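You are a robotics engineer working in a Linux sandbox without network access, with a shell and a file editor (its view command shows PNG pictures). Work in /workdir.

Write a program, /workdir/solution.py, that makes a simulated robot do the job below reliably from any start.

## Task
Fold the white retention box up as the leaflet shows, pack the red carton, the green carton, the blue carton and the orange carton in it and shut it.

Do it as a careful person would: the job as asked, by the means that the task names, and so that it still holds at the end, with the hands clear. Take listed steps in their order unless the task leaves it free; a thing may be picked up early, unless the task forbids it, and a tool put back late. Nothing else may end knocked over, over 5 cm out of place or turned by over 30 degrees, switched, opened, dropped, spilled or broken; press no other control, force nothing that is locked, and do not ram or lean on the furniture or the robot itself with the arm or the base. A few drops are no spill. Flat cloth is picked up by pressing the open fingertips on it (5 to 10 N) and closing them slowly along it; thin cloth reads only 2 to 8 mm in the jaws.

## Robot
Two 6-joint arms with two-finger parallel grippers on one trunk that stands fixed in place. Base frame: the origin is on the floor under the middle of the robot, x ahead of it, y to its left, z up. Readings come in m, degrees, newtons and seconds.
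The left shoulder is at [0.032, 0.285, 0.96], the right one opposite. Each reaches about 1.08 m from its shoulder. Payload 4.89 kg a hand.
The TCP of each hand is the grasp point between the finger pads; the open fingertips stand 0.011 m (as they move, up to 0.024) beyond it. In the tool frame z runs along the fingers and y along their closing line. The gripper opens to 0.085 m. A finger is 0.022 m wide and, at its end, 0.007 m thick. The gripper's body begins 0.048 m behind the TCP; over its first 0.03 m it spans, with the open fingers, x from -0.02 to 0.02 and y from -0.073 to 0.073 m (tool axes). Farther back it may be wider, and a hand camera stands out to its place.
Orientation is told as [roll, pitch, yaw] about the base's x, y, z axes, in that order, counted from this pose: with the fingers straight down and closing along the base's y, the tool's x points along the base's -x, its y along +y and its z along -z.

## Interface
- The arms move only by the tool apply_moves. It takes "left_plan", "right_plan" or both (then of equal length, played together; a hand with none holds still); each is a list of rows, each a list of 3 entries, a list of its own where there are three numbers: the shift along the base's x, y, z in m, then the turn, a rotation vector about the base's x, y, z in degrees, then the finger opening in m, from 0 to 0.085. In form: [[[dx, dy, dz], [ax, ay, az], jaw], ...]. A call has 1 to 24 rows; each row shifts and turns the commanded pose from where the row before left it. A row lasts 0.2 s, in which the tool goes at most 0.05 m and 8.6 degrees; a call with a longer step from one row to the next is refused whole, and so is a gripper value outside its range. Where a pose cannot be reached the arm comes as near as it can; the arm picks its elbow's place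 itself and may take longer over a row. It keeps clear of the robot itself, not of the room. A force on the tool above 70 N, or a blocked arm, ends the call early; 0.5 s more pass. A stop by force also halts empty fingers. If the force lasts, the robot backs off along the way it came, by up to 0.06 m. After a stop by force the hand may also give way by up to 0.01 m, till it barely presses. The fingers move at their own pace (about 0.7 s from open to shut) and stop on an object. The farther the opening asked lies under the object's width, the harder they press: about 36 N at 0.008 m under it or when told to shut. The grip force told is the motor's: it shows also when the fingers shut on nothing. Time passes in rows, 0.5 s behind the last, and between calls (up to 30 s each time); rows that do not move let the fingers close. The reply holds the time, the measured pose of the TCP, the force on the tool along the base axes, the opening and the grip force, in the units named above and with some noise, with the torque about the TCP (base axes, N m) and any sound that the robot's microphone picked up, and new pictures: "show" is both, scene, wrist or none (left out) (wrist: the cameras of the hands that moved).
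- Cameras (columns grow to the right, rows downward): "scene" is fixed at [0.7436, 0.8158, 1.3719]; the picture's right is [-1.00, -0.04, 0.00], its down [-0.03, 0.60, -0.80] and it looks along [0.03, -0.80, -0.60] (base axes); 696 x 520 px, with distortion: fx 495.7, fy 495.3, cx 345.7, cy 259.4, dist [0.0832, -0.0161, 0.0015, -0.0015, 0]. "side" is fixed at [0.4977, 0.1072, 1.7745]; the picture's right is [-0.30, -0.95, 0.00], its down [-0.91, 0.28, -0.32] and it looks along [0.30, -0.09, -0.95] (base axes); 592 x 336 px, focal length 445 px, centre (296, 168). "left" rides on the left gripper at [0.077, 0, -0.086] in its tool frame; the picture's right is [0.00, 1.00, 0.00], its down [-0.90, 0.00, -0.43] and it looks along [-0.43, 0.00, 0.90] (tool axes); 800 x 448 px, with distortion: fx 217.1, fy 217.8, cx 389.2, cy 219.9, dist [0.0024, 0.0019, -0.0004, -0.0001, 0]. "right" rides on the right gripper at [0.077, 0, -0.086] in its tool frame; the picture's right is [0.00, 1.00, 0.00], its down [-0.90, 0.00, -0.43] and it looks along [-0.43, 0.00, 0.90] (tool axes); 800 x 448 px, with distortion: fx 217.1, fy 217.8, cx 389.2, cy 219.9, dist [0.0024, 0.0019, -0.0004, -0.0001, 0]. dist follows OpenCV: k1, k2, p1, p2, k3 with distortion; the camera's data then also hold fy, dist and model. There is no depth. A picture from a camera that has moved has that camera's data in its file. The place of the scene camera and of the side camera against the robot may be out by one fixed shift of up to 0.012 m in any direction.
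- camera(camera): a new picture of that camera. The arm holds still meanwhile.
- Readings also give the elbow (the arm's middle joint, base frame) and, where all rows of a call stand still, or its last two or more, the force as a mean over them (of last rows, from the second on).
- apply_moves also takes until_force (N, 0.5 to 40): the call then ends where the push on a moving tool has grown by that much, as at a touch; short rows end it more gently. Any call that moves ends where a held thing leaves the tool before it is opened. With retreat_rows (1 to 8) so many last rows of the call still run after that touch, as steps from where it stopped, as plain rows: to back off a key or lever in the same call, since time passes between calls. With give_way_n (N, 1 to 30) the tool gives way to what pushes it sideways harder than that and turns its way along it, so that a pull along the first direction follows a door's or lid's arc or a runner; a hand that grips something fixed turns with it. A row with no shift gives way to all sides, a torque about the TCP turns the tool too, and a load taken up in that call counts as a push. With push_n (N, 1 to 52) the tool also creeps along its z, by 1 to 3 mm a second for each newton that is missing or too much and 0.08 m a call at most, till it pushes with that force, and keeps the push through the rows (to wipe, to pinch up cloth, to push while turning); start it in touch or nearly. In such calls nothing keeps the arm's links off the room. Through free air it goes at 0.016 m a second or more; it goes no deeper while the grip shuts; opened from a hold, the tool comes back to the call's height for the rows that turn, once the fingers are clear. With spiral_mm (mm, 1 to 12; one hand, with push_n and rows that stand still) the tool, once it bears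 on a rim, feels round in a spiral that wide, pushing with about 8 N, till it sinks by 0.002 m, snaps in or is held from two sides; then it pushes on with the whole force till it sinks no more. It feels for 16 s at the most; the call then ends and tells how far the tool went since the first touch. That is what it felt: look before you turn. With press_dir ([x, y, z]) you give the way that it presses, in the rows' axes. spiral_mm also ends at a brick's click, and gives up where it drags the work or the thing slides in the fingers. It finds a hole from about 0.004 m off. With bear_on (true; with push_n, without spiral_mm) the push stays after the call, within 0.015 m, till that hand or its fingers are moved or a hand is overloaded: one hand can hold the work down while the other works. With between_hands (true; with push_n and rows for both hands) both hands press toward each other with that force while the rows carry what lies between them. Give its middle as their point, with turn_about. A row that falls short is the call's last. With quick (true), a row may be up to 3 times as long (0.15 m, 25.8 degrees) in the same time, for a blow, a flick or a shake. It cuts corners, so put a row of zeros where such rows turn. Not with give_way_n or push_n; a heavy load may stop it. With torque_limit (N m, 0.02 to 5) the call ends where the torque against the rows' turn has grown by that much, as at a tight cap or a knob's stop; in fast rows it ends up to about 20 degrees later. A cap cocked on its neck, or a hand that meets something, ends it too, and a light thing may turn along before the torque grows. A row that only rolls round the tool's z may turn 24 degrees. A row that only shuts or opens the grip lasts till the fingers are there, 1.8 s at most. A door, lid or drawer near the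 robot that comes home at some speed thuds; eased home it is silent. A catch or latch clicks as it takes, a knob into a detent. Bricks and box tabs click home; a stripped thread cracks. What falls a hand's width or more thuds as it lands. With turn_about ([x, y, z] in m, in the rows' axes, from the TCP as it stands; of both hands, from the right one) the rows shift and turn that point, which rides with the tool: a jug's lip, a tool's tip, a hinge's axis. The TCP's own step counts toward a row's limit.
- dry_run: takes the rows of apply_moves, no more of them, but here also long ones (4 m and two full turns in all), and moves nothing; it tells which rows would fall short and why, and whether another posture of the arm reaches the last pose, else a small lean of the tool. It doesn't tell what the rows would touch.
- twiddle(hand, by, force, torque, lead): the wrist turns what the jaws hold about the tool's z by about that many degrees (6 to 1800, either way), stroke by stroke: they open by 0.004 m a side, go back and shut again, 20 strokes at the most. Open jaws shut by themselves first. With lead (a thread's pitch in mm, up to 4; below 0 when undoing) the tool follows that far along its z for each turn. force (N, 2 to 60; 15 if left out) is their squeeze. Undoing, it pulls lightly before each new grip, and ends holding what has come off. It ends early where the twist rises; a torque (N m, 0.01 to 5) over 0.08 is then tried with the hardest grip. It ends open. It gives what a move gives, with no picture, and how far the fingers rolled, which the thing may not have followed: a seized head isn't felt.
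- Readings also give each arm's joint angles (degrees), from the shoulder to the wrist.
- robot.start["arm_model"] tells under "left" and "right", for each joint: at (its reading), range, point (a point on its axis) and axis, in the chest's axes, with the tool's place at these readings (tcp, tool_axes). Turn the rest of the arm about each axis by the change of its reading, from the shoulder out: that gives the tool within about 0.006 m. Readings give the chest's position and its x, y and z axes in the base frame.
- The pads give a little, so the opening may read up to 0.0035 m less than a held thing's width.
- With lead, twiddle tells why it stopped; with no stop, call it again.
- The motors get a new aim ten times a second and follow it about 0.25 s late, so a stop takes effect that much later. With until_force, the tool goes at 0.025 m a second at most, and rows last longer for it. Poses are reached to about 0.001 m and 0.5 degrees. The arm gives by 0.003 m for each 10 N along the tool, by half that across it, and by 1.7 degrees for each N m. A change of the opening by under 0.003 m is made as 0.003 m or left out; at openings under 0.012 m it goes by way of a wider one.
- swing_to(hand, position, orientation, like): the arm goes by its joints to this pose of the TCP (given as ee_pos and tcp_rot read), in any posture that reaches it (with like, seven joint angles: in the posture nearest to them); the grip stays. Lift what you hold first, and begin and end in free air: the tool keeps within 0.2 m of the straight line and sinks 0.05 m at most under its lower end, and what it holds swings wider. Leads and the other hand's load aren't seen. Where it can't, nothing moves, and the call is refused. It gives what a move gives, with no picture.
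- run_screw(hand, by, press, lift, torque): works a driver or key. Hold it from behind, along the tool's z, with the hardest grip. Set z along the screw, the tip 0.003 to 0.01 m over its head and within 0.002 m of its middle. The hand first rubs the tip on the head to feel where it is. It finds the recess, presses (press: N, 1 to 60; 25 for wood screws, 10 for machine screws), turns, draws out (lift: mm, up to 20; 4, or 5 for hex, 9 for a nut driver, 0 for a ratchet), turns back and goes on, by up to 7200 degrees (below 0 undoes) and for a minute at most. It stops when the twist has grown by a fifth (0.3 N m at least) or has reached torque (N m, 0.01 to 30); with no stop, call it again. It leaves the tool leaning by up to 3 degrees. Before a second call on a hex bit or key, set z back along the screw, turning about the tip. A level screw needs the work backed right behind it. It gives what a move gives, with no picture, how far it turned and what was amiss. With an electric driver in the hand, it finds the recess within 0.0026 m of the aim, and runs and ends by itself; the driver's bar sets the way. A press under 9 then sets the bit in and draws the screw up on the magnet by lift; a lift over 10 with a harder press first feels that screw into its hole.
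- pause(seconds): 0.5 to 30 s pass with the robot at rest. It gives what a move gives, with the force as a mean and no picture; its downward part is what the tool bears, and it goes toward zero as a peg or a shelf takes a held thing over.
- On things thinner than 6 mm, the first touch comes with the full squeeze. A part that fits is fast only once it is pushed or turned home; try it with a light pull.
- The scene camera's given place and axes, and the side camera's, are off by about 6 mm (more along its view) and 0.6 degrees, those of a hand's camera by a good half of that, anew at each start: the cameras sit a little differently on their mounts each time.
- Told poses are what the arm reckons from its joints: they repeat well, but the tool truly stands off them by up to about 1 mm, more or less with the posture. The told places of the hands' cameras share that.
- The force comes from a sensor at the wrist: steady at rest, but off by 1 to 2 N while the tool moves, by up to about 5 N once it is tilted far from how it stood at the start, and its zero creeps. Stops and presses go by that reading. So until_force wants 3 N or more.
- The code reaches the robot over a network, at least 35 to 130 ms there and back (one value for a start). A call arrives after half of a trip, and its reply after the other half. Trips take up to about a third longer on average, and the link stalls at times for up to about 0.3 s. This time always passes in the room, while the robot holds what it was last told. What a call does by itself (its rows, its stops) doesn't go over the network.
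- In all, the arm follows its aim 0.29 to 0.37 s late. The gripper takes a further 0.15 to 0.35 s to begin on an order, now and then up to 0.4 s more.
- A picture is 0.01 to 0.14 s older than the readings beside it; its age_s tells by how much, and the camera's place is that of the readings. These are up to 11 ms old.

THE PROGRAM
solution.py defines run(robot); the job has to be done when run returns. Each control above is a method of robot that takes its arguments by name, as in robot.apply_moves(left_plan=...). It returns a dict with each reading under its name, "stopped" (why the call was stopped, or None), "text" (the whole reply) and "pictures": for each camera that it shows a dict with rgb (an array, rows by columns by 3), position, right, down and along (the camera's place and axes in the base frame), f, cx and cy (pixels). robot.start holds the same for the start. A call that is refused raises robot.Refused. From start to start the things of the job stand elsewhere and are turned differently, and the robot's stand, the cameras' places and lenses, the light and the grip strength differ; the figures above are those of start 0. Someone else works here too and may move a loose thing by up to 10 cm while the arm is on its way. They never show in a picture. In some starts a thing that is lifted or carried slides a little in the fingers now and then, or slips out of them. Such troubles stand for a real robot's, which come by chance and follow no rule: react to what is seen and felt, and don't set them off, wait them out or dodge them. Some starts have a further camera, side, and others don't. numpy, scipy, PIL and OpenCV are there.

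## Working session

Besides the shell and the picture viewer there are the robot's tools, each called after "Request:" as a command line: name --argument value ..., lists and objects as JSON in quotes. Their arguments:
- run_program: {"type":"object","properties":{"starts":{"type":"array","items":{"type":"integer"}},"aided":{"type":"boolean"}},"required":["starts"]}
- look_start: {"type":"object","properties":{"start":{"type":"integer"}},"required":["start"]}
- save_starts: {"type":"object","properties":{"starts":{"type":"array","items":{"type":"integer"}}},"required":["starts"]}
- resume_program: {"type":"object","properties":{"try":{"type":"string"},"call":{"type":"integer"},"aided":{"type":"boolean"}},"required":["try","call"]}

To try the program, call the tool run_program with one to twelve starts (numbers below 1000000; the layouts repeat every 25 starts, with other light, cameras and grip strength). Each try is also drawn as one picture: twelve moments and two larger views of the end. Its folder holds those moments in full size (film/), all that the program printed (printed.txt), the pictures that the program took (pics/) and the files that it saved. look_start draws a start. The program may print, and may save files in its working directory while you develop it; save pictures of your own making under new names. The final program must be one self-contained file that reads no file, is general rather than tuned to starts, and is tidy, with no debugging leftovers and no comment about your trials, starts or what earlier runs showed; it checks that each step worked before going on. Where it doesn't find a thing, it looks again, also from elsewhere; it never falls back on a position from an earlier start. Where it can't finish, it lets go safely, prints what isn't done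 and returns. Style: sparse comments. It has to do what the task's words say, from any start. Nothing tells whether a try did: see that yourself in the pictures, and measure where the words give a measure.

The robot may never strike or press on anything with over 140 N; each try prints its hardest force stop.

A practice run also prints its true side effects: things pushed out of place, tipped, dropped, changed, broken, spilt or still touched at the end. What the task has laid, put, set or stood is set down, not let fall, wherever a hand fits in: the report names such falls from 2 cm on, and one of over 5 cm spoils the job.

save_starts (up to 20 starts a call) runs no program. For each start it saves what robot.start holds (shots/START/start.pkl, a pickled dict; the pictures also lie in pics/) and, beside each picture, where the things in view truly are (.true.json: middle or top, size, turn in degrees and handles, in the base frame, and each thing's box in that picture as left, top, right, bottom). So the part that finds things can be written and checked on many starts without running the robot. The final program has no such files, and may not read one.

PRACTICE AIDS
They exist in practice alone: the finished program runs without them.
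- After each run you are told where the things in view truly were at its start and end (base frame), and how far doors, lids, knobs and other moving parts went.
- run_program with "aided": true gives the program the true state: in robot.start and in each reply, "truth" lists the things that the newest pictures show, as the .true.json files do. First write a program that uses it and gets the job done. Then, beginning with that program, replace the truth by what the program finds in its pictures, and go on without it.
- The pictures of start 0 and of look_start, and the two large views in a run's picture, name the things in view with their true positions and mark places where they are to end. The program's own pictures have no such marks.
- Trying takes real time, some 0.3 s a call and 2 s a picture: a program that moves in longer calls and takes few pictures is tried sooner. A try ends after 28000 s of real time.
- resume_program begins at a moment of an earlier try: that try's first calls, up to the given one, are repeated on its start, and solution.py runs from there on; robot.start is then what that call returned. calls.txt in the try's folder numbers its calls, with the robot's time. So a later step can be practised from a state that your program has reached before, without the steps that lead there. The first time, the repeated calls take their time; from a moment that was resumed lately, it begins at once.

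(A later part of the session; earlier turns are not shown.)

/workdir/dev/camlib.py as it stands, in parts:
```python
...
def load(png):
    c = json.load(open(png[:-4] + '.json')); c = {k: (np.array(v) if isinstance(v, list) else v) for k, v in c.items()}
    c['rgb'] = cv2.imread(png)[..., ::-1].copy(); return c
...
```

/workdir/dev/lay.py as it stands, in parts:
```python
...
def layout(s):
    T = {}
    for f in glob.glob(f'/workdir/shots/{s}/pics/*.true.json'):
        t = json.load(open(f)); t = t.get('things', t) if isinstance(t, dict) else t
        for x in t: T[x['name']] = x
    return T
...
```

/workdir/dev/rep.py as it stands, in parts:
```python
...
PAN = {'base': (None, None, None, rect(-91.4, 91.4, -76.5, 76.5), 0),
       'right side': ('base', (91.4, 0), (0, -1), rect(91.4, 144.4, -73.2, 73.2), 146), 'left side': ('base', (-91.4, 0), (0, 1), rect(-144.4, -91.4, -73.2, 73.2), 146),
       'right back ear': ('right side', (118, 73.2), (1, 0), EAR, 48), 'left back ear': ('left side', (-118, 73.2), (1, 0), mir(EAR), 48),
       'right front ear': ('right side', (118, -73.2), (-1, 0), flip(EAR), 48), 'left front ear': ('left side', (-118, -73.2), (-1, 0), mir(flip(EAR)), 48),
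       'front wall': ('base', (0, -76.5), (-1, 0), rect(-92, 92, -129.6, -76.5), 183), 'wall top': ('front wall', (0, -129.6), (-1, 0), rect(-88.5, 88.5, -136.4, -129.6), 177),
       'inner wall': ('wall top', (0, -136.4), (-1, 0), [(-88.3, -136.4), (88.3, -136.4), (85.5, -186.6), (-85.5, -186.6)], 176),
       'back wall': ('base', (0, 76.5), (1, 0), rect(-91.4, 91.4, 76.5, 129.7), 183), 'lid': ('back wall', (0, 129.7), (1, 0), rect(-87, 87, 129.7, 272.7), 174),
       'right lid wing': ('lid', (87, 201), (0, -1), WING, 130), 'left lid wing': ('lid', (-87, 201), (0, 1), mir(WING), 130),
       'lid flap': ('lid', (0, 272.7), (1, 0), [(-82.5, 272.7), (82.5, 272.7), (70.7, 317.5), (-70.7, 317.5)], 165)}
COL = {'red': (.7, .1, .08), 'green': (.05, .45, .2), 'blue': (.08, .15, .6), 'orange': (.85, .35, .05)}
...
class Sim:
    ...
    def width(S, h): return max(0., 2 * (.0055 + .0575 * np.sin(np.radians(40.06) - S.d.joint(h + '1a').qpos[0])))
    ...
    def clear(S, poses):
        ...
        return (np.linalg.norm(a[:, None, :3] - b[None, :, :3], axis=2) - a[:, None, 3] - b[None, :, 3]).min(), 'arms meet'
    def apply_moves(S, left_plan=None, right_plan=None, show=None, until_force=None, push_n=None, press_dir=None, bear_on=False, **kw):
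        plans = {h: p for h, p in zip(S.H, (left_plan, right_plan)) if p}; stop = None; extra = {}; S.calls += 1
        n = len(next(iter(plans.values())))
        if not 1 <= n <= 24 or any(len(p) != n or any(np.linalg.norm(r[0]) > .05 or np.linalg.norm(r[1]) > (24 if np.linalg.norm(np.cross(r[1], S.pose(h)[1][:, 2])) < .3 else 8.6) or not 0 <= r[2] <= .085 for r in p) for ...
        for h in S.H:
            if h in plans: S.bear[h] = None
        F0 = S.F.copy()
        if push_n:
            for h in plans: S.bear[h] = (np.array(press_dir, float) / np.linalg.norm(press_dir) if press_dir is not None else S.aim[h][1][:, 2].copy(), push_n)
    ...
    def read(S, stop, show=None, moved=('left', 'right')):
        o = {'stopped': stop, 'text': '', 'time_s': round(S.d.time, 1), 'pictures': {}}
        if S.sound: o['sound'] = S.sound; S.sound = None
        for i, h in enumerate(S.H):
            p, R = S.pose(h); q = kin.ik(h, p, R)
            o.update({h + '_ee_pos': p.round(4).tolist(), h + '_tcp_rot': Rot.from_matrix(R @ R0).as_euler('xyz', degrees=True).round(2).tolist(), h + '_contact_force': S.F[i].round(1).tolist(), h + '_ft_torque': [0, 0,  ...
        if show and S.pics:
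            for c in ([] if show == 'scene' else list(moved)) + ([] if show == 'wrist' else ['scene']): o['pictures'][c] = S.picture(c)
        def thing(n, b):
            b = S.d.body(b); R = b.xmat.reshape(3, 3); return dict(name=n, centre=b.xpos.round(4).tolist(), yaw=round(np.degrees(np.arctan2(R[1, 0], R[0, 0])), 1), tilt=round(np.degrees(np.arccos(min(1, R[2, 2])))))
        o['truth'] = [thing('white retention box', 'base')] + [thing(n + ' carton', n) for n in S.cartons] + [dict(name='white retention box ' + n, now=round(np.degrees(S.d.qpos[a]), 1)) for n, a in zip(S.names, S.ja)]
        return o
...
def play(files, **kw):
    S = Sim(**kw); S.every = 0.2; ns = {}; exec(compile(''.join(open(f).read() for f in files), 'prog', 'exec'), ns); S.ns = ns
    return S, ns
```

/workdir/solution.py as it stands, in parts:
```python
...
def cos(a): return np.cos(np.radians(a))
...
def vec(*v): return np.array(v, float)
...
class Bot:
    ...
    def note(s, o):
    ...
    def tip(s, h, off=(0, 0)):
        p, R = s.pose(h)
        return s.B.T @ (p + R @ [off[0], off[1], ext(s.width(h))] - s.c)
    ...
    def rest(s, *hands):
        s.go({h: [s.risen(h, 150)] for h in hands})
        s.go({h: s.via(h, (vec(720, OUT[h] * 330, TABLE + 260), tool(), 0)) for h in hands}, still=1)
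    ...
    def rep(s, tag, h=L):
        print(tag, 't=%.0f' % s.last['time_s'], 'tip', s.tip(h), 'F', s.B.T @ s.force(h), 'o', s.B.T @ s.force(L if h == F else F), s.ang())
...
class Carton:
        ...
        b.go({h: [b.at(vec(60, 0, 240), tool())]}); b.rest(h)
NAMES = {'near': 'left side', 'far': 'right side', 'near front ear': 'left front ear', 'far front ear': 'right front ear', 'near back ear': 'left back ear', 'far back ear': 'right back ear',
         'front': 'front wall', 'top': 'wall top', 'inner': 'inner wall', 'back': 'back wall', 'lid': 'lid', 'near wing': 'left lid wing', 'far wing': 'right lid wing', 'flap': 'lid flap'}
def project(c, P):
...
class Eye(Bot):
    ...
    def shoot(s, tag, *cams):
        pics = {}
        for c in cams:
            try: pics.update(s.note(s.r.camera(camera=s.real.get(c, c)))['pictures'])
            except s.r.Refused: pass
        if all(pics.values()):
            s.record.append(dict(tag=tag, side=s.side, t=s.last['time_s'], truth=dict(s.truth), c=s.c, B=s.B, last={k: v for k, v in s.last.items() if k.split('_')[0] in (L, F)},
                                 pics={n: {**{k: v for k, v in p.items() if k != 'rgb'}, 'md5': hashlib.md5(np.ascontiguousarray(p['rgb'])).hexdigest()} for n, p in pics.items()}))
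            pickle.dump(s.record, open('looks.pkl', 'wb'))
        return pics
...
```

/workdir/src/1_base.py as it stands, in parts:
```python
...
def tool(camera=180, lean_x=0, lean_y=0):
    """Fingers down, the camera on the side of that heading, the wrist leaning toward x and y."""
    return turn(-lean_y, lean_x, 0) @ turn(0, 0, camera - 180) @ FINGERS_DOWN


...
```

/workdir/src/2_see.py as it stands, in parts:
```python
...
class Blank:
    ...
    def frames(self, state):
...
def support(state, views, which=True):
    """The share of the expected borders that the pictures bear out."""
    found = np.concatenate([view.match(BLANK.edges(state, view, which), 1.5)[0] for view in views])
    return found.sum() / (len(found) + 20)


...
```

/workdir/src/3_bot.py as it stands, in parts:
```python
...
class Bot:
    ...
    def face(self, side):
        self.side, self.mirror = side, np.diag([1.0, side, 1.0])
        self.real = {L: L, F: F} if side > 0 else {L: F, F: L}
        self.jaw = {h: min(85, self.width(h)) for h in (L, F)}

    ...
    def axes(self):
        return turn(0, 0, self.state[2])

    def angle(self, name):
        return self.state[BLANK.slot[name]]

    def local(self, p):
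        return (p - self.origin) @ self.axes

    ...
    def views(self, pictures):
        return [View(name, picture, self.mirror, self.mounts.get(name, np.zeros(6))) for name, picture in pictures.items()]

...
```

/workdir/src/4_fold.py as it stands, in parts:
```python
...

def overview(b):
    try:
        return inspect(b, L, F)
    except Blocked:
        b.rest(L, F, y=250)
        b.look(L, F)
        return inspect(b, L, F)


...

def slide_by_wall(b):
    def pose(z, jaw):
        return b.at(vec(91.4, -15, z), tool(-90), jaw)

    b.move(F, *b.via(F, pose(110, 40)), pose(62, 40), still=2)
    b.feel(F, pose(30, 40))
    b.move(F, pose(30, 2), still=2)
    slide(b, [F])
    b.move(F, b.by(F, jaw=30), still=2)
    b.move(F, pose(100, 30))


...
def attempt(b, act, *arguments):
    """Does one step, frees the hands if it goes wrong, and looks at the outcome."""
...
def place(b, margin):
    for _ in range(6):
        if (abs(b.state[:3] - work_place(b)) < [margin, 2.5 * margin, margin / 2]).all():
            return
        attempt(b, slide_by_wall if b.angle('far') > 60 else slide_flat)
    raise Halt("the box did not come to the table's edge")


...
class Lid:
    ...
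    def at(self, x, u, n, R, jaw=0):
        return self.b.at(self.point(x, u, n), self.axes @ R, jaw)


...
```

```bash
cd /workdir/src; cat > dev.py <<'E'
# ---- development only
import pickle, hashlib, sys, time, traceback
np.set_printoptions(precision=1, suppress=True, linewidth=200)
_log = []; TRUTH = {}; FRESH = set(); LOOKS = []; SNAPS = []; CALLS = [0]; RESUME = None; STOP = None
def print(*a):
    _log.append(' '.join(str(x) for x in a)); open('log.txt', 'w').write('\n'.join(_log) + '\n')
NAMES = {'near': 'left side', 'far': 'right side', 'near front ear': 'left front ear', 'far front ear': 'right front ear', 'near back ear': 'left back ear', 'far back ear': 'right back ear',
         'front': 'front wall', 'top': 'wall top', 'inner': 'inner wall', 'back': 'back wall', 'lid': 'lid', 'near wing': 'left lid wing', 'far wing': 'right lid wing', 'flap': 'lid flap'}
def abbr(n): return ''.join(w[0] for w in n.split()).upper() if ' ' in n else n
def true_name(n, side): n = NAMES[n]; return 'white retention box ' + (n if side > 0 else n.replace('left', 'X').replace('right', 'left').replace('X', 'right'))
def true_state(truth, side):
    t = truth['white retention box']; x = np.zeros(17); x[:3] = t['centre'][0] * 1000, side * t['centre'][1] * 1000, t['yaw'] if side > 0 else (360 - t['yaw']) % 360 - 180
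    for n, k in BLANK.slot.items(): x[k] = truth.get(true_name(n, side), {'now': 0})['now']
    return x
def caller():
    f = sys._getframe(2)
    while f.f_code.co_name in ('move', 'feel', 'press', 'go', '_go', 'look', '_look', 'inspect', 'shoot', 'overview', 'fork') and f.f_back: f = f.f_back
    return f.f_code.co_name
def sim(b): return type(b.robot).__name__ == 'Sim'
O = {n: getattr(Bot, n) for n in ('note', 'go', 'look', 'shoot', 'views')}
def _note(b, o):
    CALLS[0] += 1; t = o.get('truth')
    if t:
        for x in (t.get('things', t) if isinstance(t, dict) else t): TRUTH[x['name']] = x; FRESH.add(x['name'])
    if o.get('heard'): print('   heard', o['heard'])
    if o.get('stopped') and 'as much' not in o['stopped']: print('   stop:', o['stopped'][:90])
    return O['note'](b, o)
def _go(b, paths, **kw):
    try: return O['go'](b, paths, **kw)
    except Halt as e: print('  !!', type(e).__name__, str(e)[:80], 'in', caller()); raise
    finally:
        if len(paths) == 1 and (kw.get('still') or kw.get('until_force')):
            h = list(paths)[0]; print('  .', caller(), CALLS[0], h[0], 'tip', b.tip(h), 'F', b.axes.T @ b.mirror @ b.reading[b.real[h] + '_contact_force'], 'w %.1f' % b.width(h))
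def _shoot(b, *cams):
    FRESH.clear(); pics = O['shoot'](b, *cams)
    if not sim(b):
        LOOKS.append(dict(tag=caller(), call=CALLS[0], side=b.side, truth=dict(TRUTH), fresh=set(FRESH), state=b.state.copy(), bent=set(b.bent), mounts=dict(b.mounts), edge=b.edge,
                          pics={n: {**{k: v for k, v in p.items() if k != 'rgb'}, 'md5': hashlib.md5(np.ascontiguousarray(p['rgb'])).hexdigest()} for n, p in pics.items()}))
        pickle.dump(LOOKS, open('looks.pkl', 'wb'))
    return pics
def _look(b, *hands):
    bent = set(b.bent); t = time.process_time(); views = []
    if sim(b): b.shoot(*hands); b.state = true_state(TRUTH, b.side); b.bent = set()
    else:
        try: views = O['look'](b, *hands)
        except Halt: print('  !! look failed', len(LOOKS) - 1); raise
    s = 'L%d %s t=%.0f %s' % (len(LOOKS) - 1, caller(), b.reading['time_s'], b.state[:3])
    if views: s += ' sup %.2f cpu %.0f' % (support(b.state, views), time.process_time() - t)
    tr = true_state(TRUTH, b.side) if TRUTH else None
    if TRUTH: s += ' err %s' % (b.state - tr)[:3]
    for n, k in BLANK.slot.items():
        known = TRUTH and true_name(n, b.side) in FRESH
        if n in bent or known and abs(tr[k] - b.state[k]) > 3: s += ' %s=%.0f' % (abbr(n), b.state[k]) + ('(%.0f)' % tr[k] if known else '')
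    print(s); return views
Bot.note, Bot.go, Bot.look, Bot.shoot = _note, _go, _look, _shoot
_find, _job, _run, _choose = find_carton, job, run, choose_grasp
def find_carton(views, colour, edge):
    c = _find(views, colour, edge); t = TRUTH.get(colour + ' carton')
    print('  carton', colour, c and (c.p[:2], round(c.yaw), int(c.size[2]), round(c.misfit, 1)), c and t and c.p[:2] - np.array(t['centre'][:2]) * [1000, 1000 * views[0].handed])
    return c
def choose_grasp(b, colour):
    g = _choose(b, colour); print('  grasp', colour, g.hand, g.awkward); return g
def job(b):
    steps = _job(b); slots = steps[10][1].keywords['slots']
    def wrap(i, f):
        def g(b):
            SNAPS.append(dict(step=i, call=CALLS[0] + (RESUME or {}).get('call', 0), side=b.side, state=b.state.tolist(), edge=b.edge and float(b.edge), mounts={k: v.tolist() for k, v in b.mounts.items()}, heard=b.heard,
                              cartons={k: (c.p.tolist(), float(c.yaw), c.size.tolist()) for k, c in b.cartons.items()}, slots=dict(slots), jaw={k: float(v) for k, v in b.jaw.items()}))
            pickle.dump(SNAPS, open('snaps.pkl', 'wb')); print('== step', i, steps[i][0], 'call', CALLS[0], *(('edge %.1f' % b.edge, b.mounts) if i == 1 else ()))
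            try: f(b)
            except Halt: raise
            except Exception: print(traceback.format_exc()); raise
        return g
    if sim(b): use_truth(b)
    if RESUME:
        b.face(RESUME['side']); b.state = np.array(RESUME['state']); b.edge = RESUME['edge']; b.mounts = {k: np.array(v) for k, v in RESUME['mounts'].items()}; b.heard = RESUME['heard']; b.jaw = RESUME['jaw']
        b.cartons = {k: Carton(np.array(p), y, np.array(s), 0) for k, (p, y, s) in RESUME['cartons'].items()}; slots.update(RESUME['slots'])
    return [(n, wrap(i, f)) for i, (n, f) in enumerate(steps)][(RESUME or {}).get('step', 0):STOP]
def use_truth(b):
    g = globals(); b.note(b.robot.start); b.face(1 if cos(TRUTH['white retention box']['yaw']) > 0 else -1); b.edge = b.robot.edge; b.state = true_state(TRUTH, b.side)
    carton = lambda views, n, edge: Carton(b.mirror @ TRUTH[n + ' carton']['centre'] * 1000, b.side * TRUTH[n + ' carton']['yaw'], vec(66, 36, 21), 0)
    b.cartons = {n: carton(0, n, 0) for n in HUES}; Bot.views = lambda b, p: []
    g.update(survey=lambda b: b.rest(L, F), calibrate=lambda b, v: None, find_carton=carton, in_box=lambda b, v, n: (abs(b.local(carton(0, n, 0).p)[:2]) < [88, 70]).all())
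E
cat > build <<'E'
#!/usr/bin/env python
"""build [final | dev] [stop=N] [resume=RUN:STEP]"""
import sys, glob, pickle
src = ''.join(open(f).read() for f in sorted(glob.glob('/workdir/src/[1-5]_*.py'))); opts = dict(a.split('=') for a in sys.argv[2:])
if sys.argv[1] == 'dev':
    src += open('/workdir/src/dev.py').read()
    if 'stop' in opts: src += 'STOP = %s\n' % opts['stop']
    if 'resume' in opts:
        run, step = opts['resume'].split(':'); d = glob.glob('/workdir/runs/%s*' % run)[0]
        snap = [s for s in pickle.load(open(d + '/snaps.pkl', 'rb')) if s['step'] == int(step)][0]; src += 'RESUME = %r\n' % snap; print(d, 'call', snap['call'])
open(opts.get('out', '/workdir/solution.py'), 'w').write(src)
E
chmod +x build; cat > ../dev/t4.py <<'E'
import rep, time, numpy as np, pickle, sys, os
from lay import layout
T = layout(int(sys.argv[1])); b = T['white retention box']; os.system('../src/build dev out=../tmp/prog%s.py' % sys.argv[1])
kw = dict(mu=0.9, mut=0.4, box=(*b['centre'][:2], b['yaw']), cartons={n: (*T[n + ' carton']['centre'][:2], T[n + ' carton']['yaw']) for n in rep.COL})
S, ns = rep.play(['../tmp/prog%s.py' % sys.argv[1]], **{**kw, **(eval('dict(%s)' % sys.argv[2]) if len(sys.argv) > 2 else {})})
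if len(sys.argv) > 3: exec(sys.argv[3], ns)
t = time.time(); ns['run'](S); print('%.0f s sim, %.0f s real, %d calls, gap %.3f' % (S.d.time, time.time() - t, S.calls, S.gap), S.touch, getattr(S, 'hgap', None), {k: round(float(v)) for k, v in S.minq.items()})
pickle.dump(S.frames, open('../tmp/frames.pkl', 'wb'))
E
cd ../dev; timeout 560 python t4.py 19 "edge=0.57" "STOP=6"; grep -v "^  \." log.txt | cut -c1-200
```

```text
188 s sim, 33 s real, 97 calls, gap -1.000 {('left front ear', 'right cpl1'): (39.3, 124.6), ('left front ear', 'right foll1'): (17.9, 124.9), ('right back ear', 'left foll-1'): (7.2, 141.5), ('right lid wing', 'left foll1'): (2.7, 154.6)} (0.05, 'left body', 'right body', 68) {'left': 65, 'right': 40}
== step 0 bring the blank to the table's edge call 1
  grasp orange right 0
  grasp orange right 0
  grasp green left 0
  grasp green left 0
L-1 slide_flat t=53 [749. -95.  -2.] err [0. 0. 0.]
L-1 attempt t=67 [623.9 -20.3  -1.7] err [0. 0. 0.]
== step 1 crease the far side call 50 edge 570.0 {'left': array([0., 0., 0., 0., 0., 0.]), 'right': array([0., 0., 0., 0., 0., 0.])}
L-1 hold t=76 [623.9 -20.3  -1.7] err [0. 0. 0.]
L-1 attempt t=92 [625.1 -20.6  -1.5] err [0. 0. 0.] far=19(19)
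== step 2 fold the sides up call 64
L-1 hold t=100 [625.1 -20.6  -1.5] err [0. 0. 0.]
   stop: stopped in row 23 (right hand): the force on the tool passed its limit
  !! Blocked stopped in row 23 (right hand): the force on the tool passed its limit in raise_side
L-1 attempt t=115 [662.  -13.3   7.6] err [0. 0. 0.] near=78(78) NFE=-0(-0) NBE=-0(-0)
L-1 slide_flat t=117 [662.  -13.3   7.6] err [0. 0. 0.]
L-1 attempt t=131 [548.8  -3.5  10.9] err [0. 0. 0.]
L-1 slide_flat t=133 [592.7  17.1  14. ] err [0. 0. 0.]
L-1 attempt t=144 [507.9  24.3  14.6] err [0. 0. 0.]
L-1 slide_flat t=146 [534.4  62.    6. ] err [0. 0. 0.]
L-1 attempt t=162 [183.7 296.2 -58.4] err [0. 0. 0.]
  !! Blocked a pose is out of reach in slide_flat
  !! Blocked a pose is out of reach in attempt
L-1 attempt t=176 [-394.1  601.5  151.3] err [0. 0. 0.]
  !! Blocked a pose is out of reach in attempt
Stopped: a pose is out of reach. Not done: fold the sides up; fold the front ears in; fold the back ears in; fold and lock the front wall.
```

```bash
cd /workdir/src; python - <<'E'
s = open('4_fold.py').read()
s = s.replace('''def slide_by_wall(b):
    def pose(z, jaw):
        return b.at(vec(91.4, -15, z), tool(-90), jaw)
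''', '''def slide_by_wall(b, sx):
    def pose(z, jaw):
        return b.at(vec(sx * (91.4 + 35 * cos(b.angle(SIDE[sx]))), -15, z), tool(-90), jaw)
''')
s = s.replace('''        attempt(b, slide_by_wall if b.angle('far') > 60 else slide_flat)
''', '''        upright = [sx for sx, side in SIDE.items() if b.angle(side) > 55]
        attempt(b, partial(slide_by_wall, sx=upright[-1]) if upright else slide_flat)
''')
open('4_fold.py', 'w').write(s)
E
cd ../dev; timeout 570 python t4.py 19 "edge=0.57, init={'side':(152,90),'ear':(0,-30)}, box=(0.632,-0.02,1), cartons={'red':(.8,.45,20),'green':(.9,.38,100),'blue':(.67,-.39,0),'orange':(.92,-.33,90)}" ""; grep -v "^  \." log.txt | cut -c1-200
```

```text
721 s sim, 124 s real, 322 calls, gap -0.003 {('left side', 'right foll1'): (3.7, 54.3), ('right side', 'right foll1'): (1.5, 79.0), ('right side', 'left foll-1'): (1.9, 117.7), ('left side', 'left foll-1'): (11.5, 142.3), ('inner wall', 'right foll1'): (13.6, 166.3), ('lid flap', 'left foll-1'): (10.4, 251.1), ('left lid wing', 'left link1'): (11.1, 413.7), ('right lid wing', 'left link1'): (1.4, 431.3), ('left cam', 'right lid wing'): (22.1, 512.9), ('left lid wing', 'left foll1'): (4.8, 614.8), ('lid', 'left foll1'): (2.8, 614.9)} (0.0203, 'left body', 'right cam', 70) {'left': 47, 'right': 41}
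== step 0 bring the blank to the table's edge call 1
L-1 attempt t=25 [623.1 -19.8  -0.1] err [0. 0. 0.]
== step 1 crease the far side call 19 edge 570.0 {'left': array([0., 0., 0., 0., 0., 0.]), 'right': array([0., 0., 0., 0., 0., 0.])}
== step 2 fold the sides up call 19
== step 3 fold the front ears in call 19
L-1 hold t=34 [623.1 -19.8  -0.1] err [0. 0. 0.]
L-1 attempt t=89 [622.9 -19.8  -0.3] err [0. 0. 0.] near=90(90) NFE=93(93) far=90(90) FFE=93(93)
== step 4 fold the back ears in call 44
L-1 hold t=97 [622.8 -19.8  -0.3] err [0. 0. 0.]
L-1 attempt t=152 [622.1 -19.7  -0.1] err [0. 0. 0.] near=90(90) NBE=93(93) far=90(90) FBE=93(93)
== step 5 fold and lock the front wall call 69
L-1 hold t=160 [622.1 -19.7  -0.1] err [0. 0. 0.]
L-1 fold_front t=175 [622.2 -19.7   0. ] err [0. 0. 0.] front=48(48)
L-1 tuck t=194 [622.2 -19.7  -0. ] err [0. 0. 0.] front=52(52) top=57(57)
L-1 attempt t=237 [621.4 -20.1  -0.3] err [0. 0. 0.] front=90(90)
== step 6 fold the back wall up call 121
L-1 hold t=246 [621.4 -20.1  -0.3] err [0. 0. 0.]
L-1 attempt t=265 [621.2 -20.2   0. ] err [0. 0. 0.] back=41(41) lid=7(7)
== step 7 fold the wings and the flap call 135
L-1 hold t=273 [621.2 -20.2   0. ] err [0. 0. 0.]
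  !! Blocked a pose is out of reach in fork_flap
L-1 attempt t=330 [619.9 -34.9  11.5] err [0. 0. 0.] back=41(41) lid=7(7) flap=48(48) NW=60(60) FW=60(60)
L-1 attempt t=347 [622.8 -20.1   0.1] err [0. 0. 0.]
L-1 hold t=356 [622.8 -20.1   0.1] err [0. 0. 0.]
  !! Blocked a pose is out of reach in fork_flap
  !! Blocked a pose is out of reach in attempt
L-1 attempt t=373 [626.3 -41.4  12.3] err [0. 0. 0.] back=41(41) lid=7(7) flap=55(55)
L-1 attempt t=376 [626.3 -41.4  12.3] err [0. 0. 0.]
== step 8 set the wings upright call 195
L-1 attempt t=392 [623.  -20.2   0.1] err [0. 0. 0.]
L-1 hold t=401 [623.  -20.2   0.1] err [0. 0. 0.]
L-1 press_wings t=418 [625.  -20.7  -3.2] err [0. 0. 0.] back=41(41) lid=7(7) NW=85(85)
L-1 attempt t=439 [622.3 -21.3   0.2] err [0. 0. 0.] back=41(41) lid=7(7) FW=84(84)
L-1 hold t=447 [622.3 -21.3   0.2] err [0. 0. 0.]
L-1 attempt t=468 [620.  -22.9   3.8] err [0. 0. 0.] back=41(41) lid=7(7) FW=85(85)
== step 9 raise the back wall again call 244
== step 10 pack the red carton call 244
  grasp red left 0
  grasp red left 0
L-1 pack t=496 [600.9 -56.1   7.2] err [0. 0. 0.]
== step 11 pack the green carton call 263
  grasp green left 0
  grasp green left 0
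L-1 pack t=530 [576.9 -80.5  17.5] err [0. 0. 0.]
== step 12 pack the blue carton call 283
  grasp blue right 0
  grasp blue right 0
L-1 pack t=557 [576.9 -80.5  17.5] err [0. 0. 0.]
== step 13 pack the orange carton call 302
  grasp orange right 0
  grasp orange right 0
L-1 pack t=588 [576.9 -80.5  17.5] err [0. 0. 0.]
== step 14 shut the lid call 321
L-1 attempt t=605 [622.7 -20.1   0.1] err [0. 0. 0.]
   stop: stopped in row 4 (left hand): the force on the tool passed its limit
  !! Blocked stopped in row 4 (left hand): the force on the tool passed its limit in lower
L-1 attempt t=630 [ 621.4 -104.2    0.4] err [0. 0. 0.] back=50(50) lid=18(18)
L-1 attempt t=647 [623.  -20.4   0.2] err [0. 0. 0.]
   stop: stopped in row 4 (left hand): the force on the tool passed its limit
  !! Blocked stopped in row 4 (left hand): the force on the tool passed its limit in lower
L-1 attempt t=672 [ 620.9 -105.3    0.6] err [0. 0. 0.] back=50(50) lid=19(19)
L-1 attempt t=690 [623.  -20.5   0.2] err [0. 0. 0.]
   stop: stopped in row 4 (left hand): the force on the tool passed its limit
  !! Blocked stopped in row 4 (left hand): the force on the tool passed its limit in lower
L-1 attempt t=715 [ 620.8 -104.9    0.7] err [0. 0. 0.] back=50(50) lid=19(19)
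Stopped: the back panel does not stay folded. Not done: shut the lid; push the box away from the table's edge.
```

```bash
cd /workdir; ls; ls src dev runs; wc src/*
```

```text
dev
last
mont
pics
runs
shots
solution.py
src
start0
tmp
dev:
aid.py
camlib.py
carry.py
core.py
data.py
find.py
fitgeo.py
fl.py
fold.py
g1.py
g10.py
g2.py
g3.py
g4.py
g5.py
g6.py
g7.py
g8.py
g9.py
kin.py
lay.py
lib1.py
log.txt
looks.pkl
m1.py
m2.py
m3.py
main.py
o1.py
o2.py
old
r1.py
r2.py
rep.py
see.py
snaps.pkl
t2.py
t3.py
t4.py
tk.py
v1.py

runs:
003_start19
004_start19
005_start19
006_start19
007_start19
008_start19
009_start19
010_start19
011_start19
012_start19
013_start19
014_start19
015_start19
016_start19
017_start19
018_start19
019_start19
020_start19
021_start19
022_start19
023_start19
024_start19
025_start19
026_start19
027_start19
028_start19
029_start19
030_start19
031_start19
032_start0
032_start10
032_start24
033_start0
033_start24
034_start0
034_start24
035_start14
035_start23
035_start24

src:
1_base.py
2_see.py
3_bot.py
4_fold.py
5_pack.py
build
dev.py
  110   480  3161 src/1_base.py
  324  2060 16699 src/2_see.py
  162   851  7079 src/3_bot.py
  444  2477 17245 src/4_fold.py
  276  1499 12006 src/5_pack.py
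   11    84   703 src/build
   83   792  6179 src/dev.py
 1410  8243 63072 total
```

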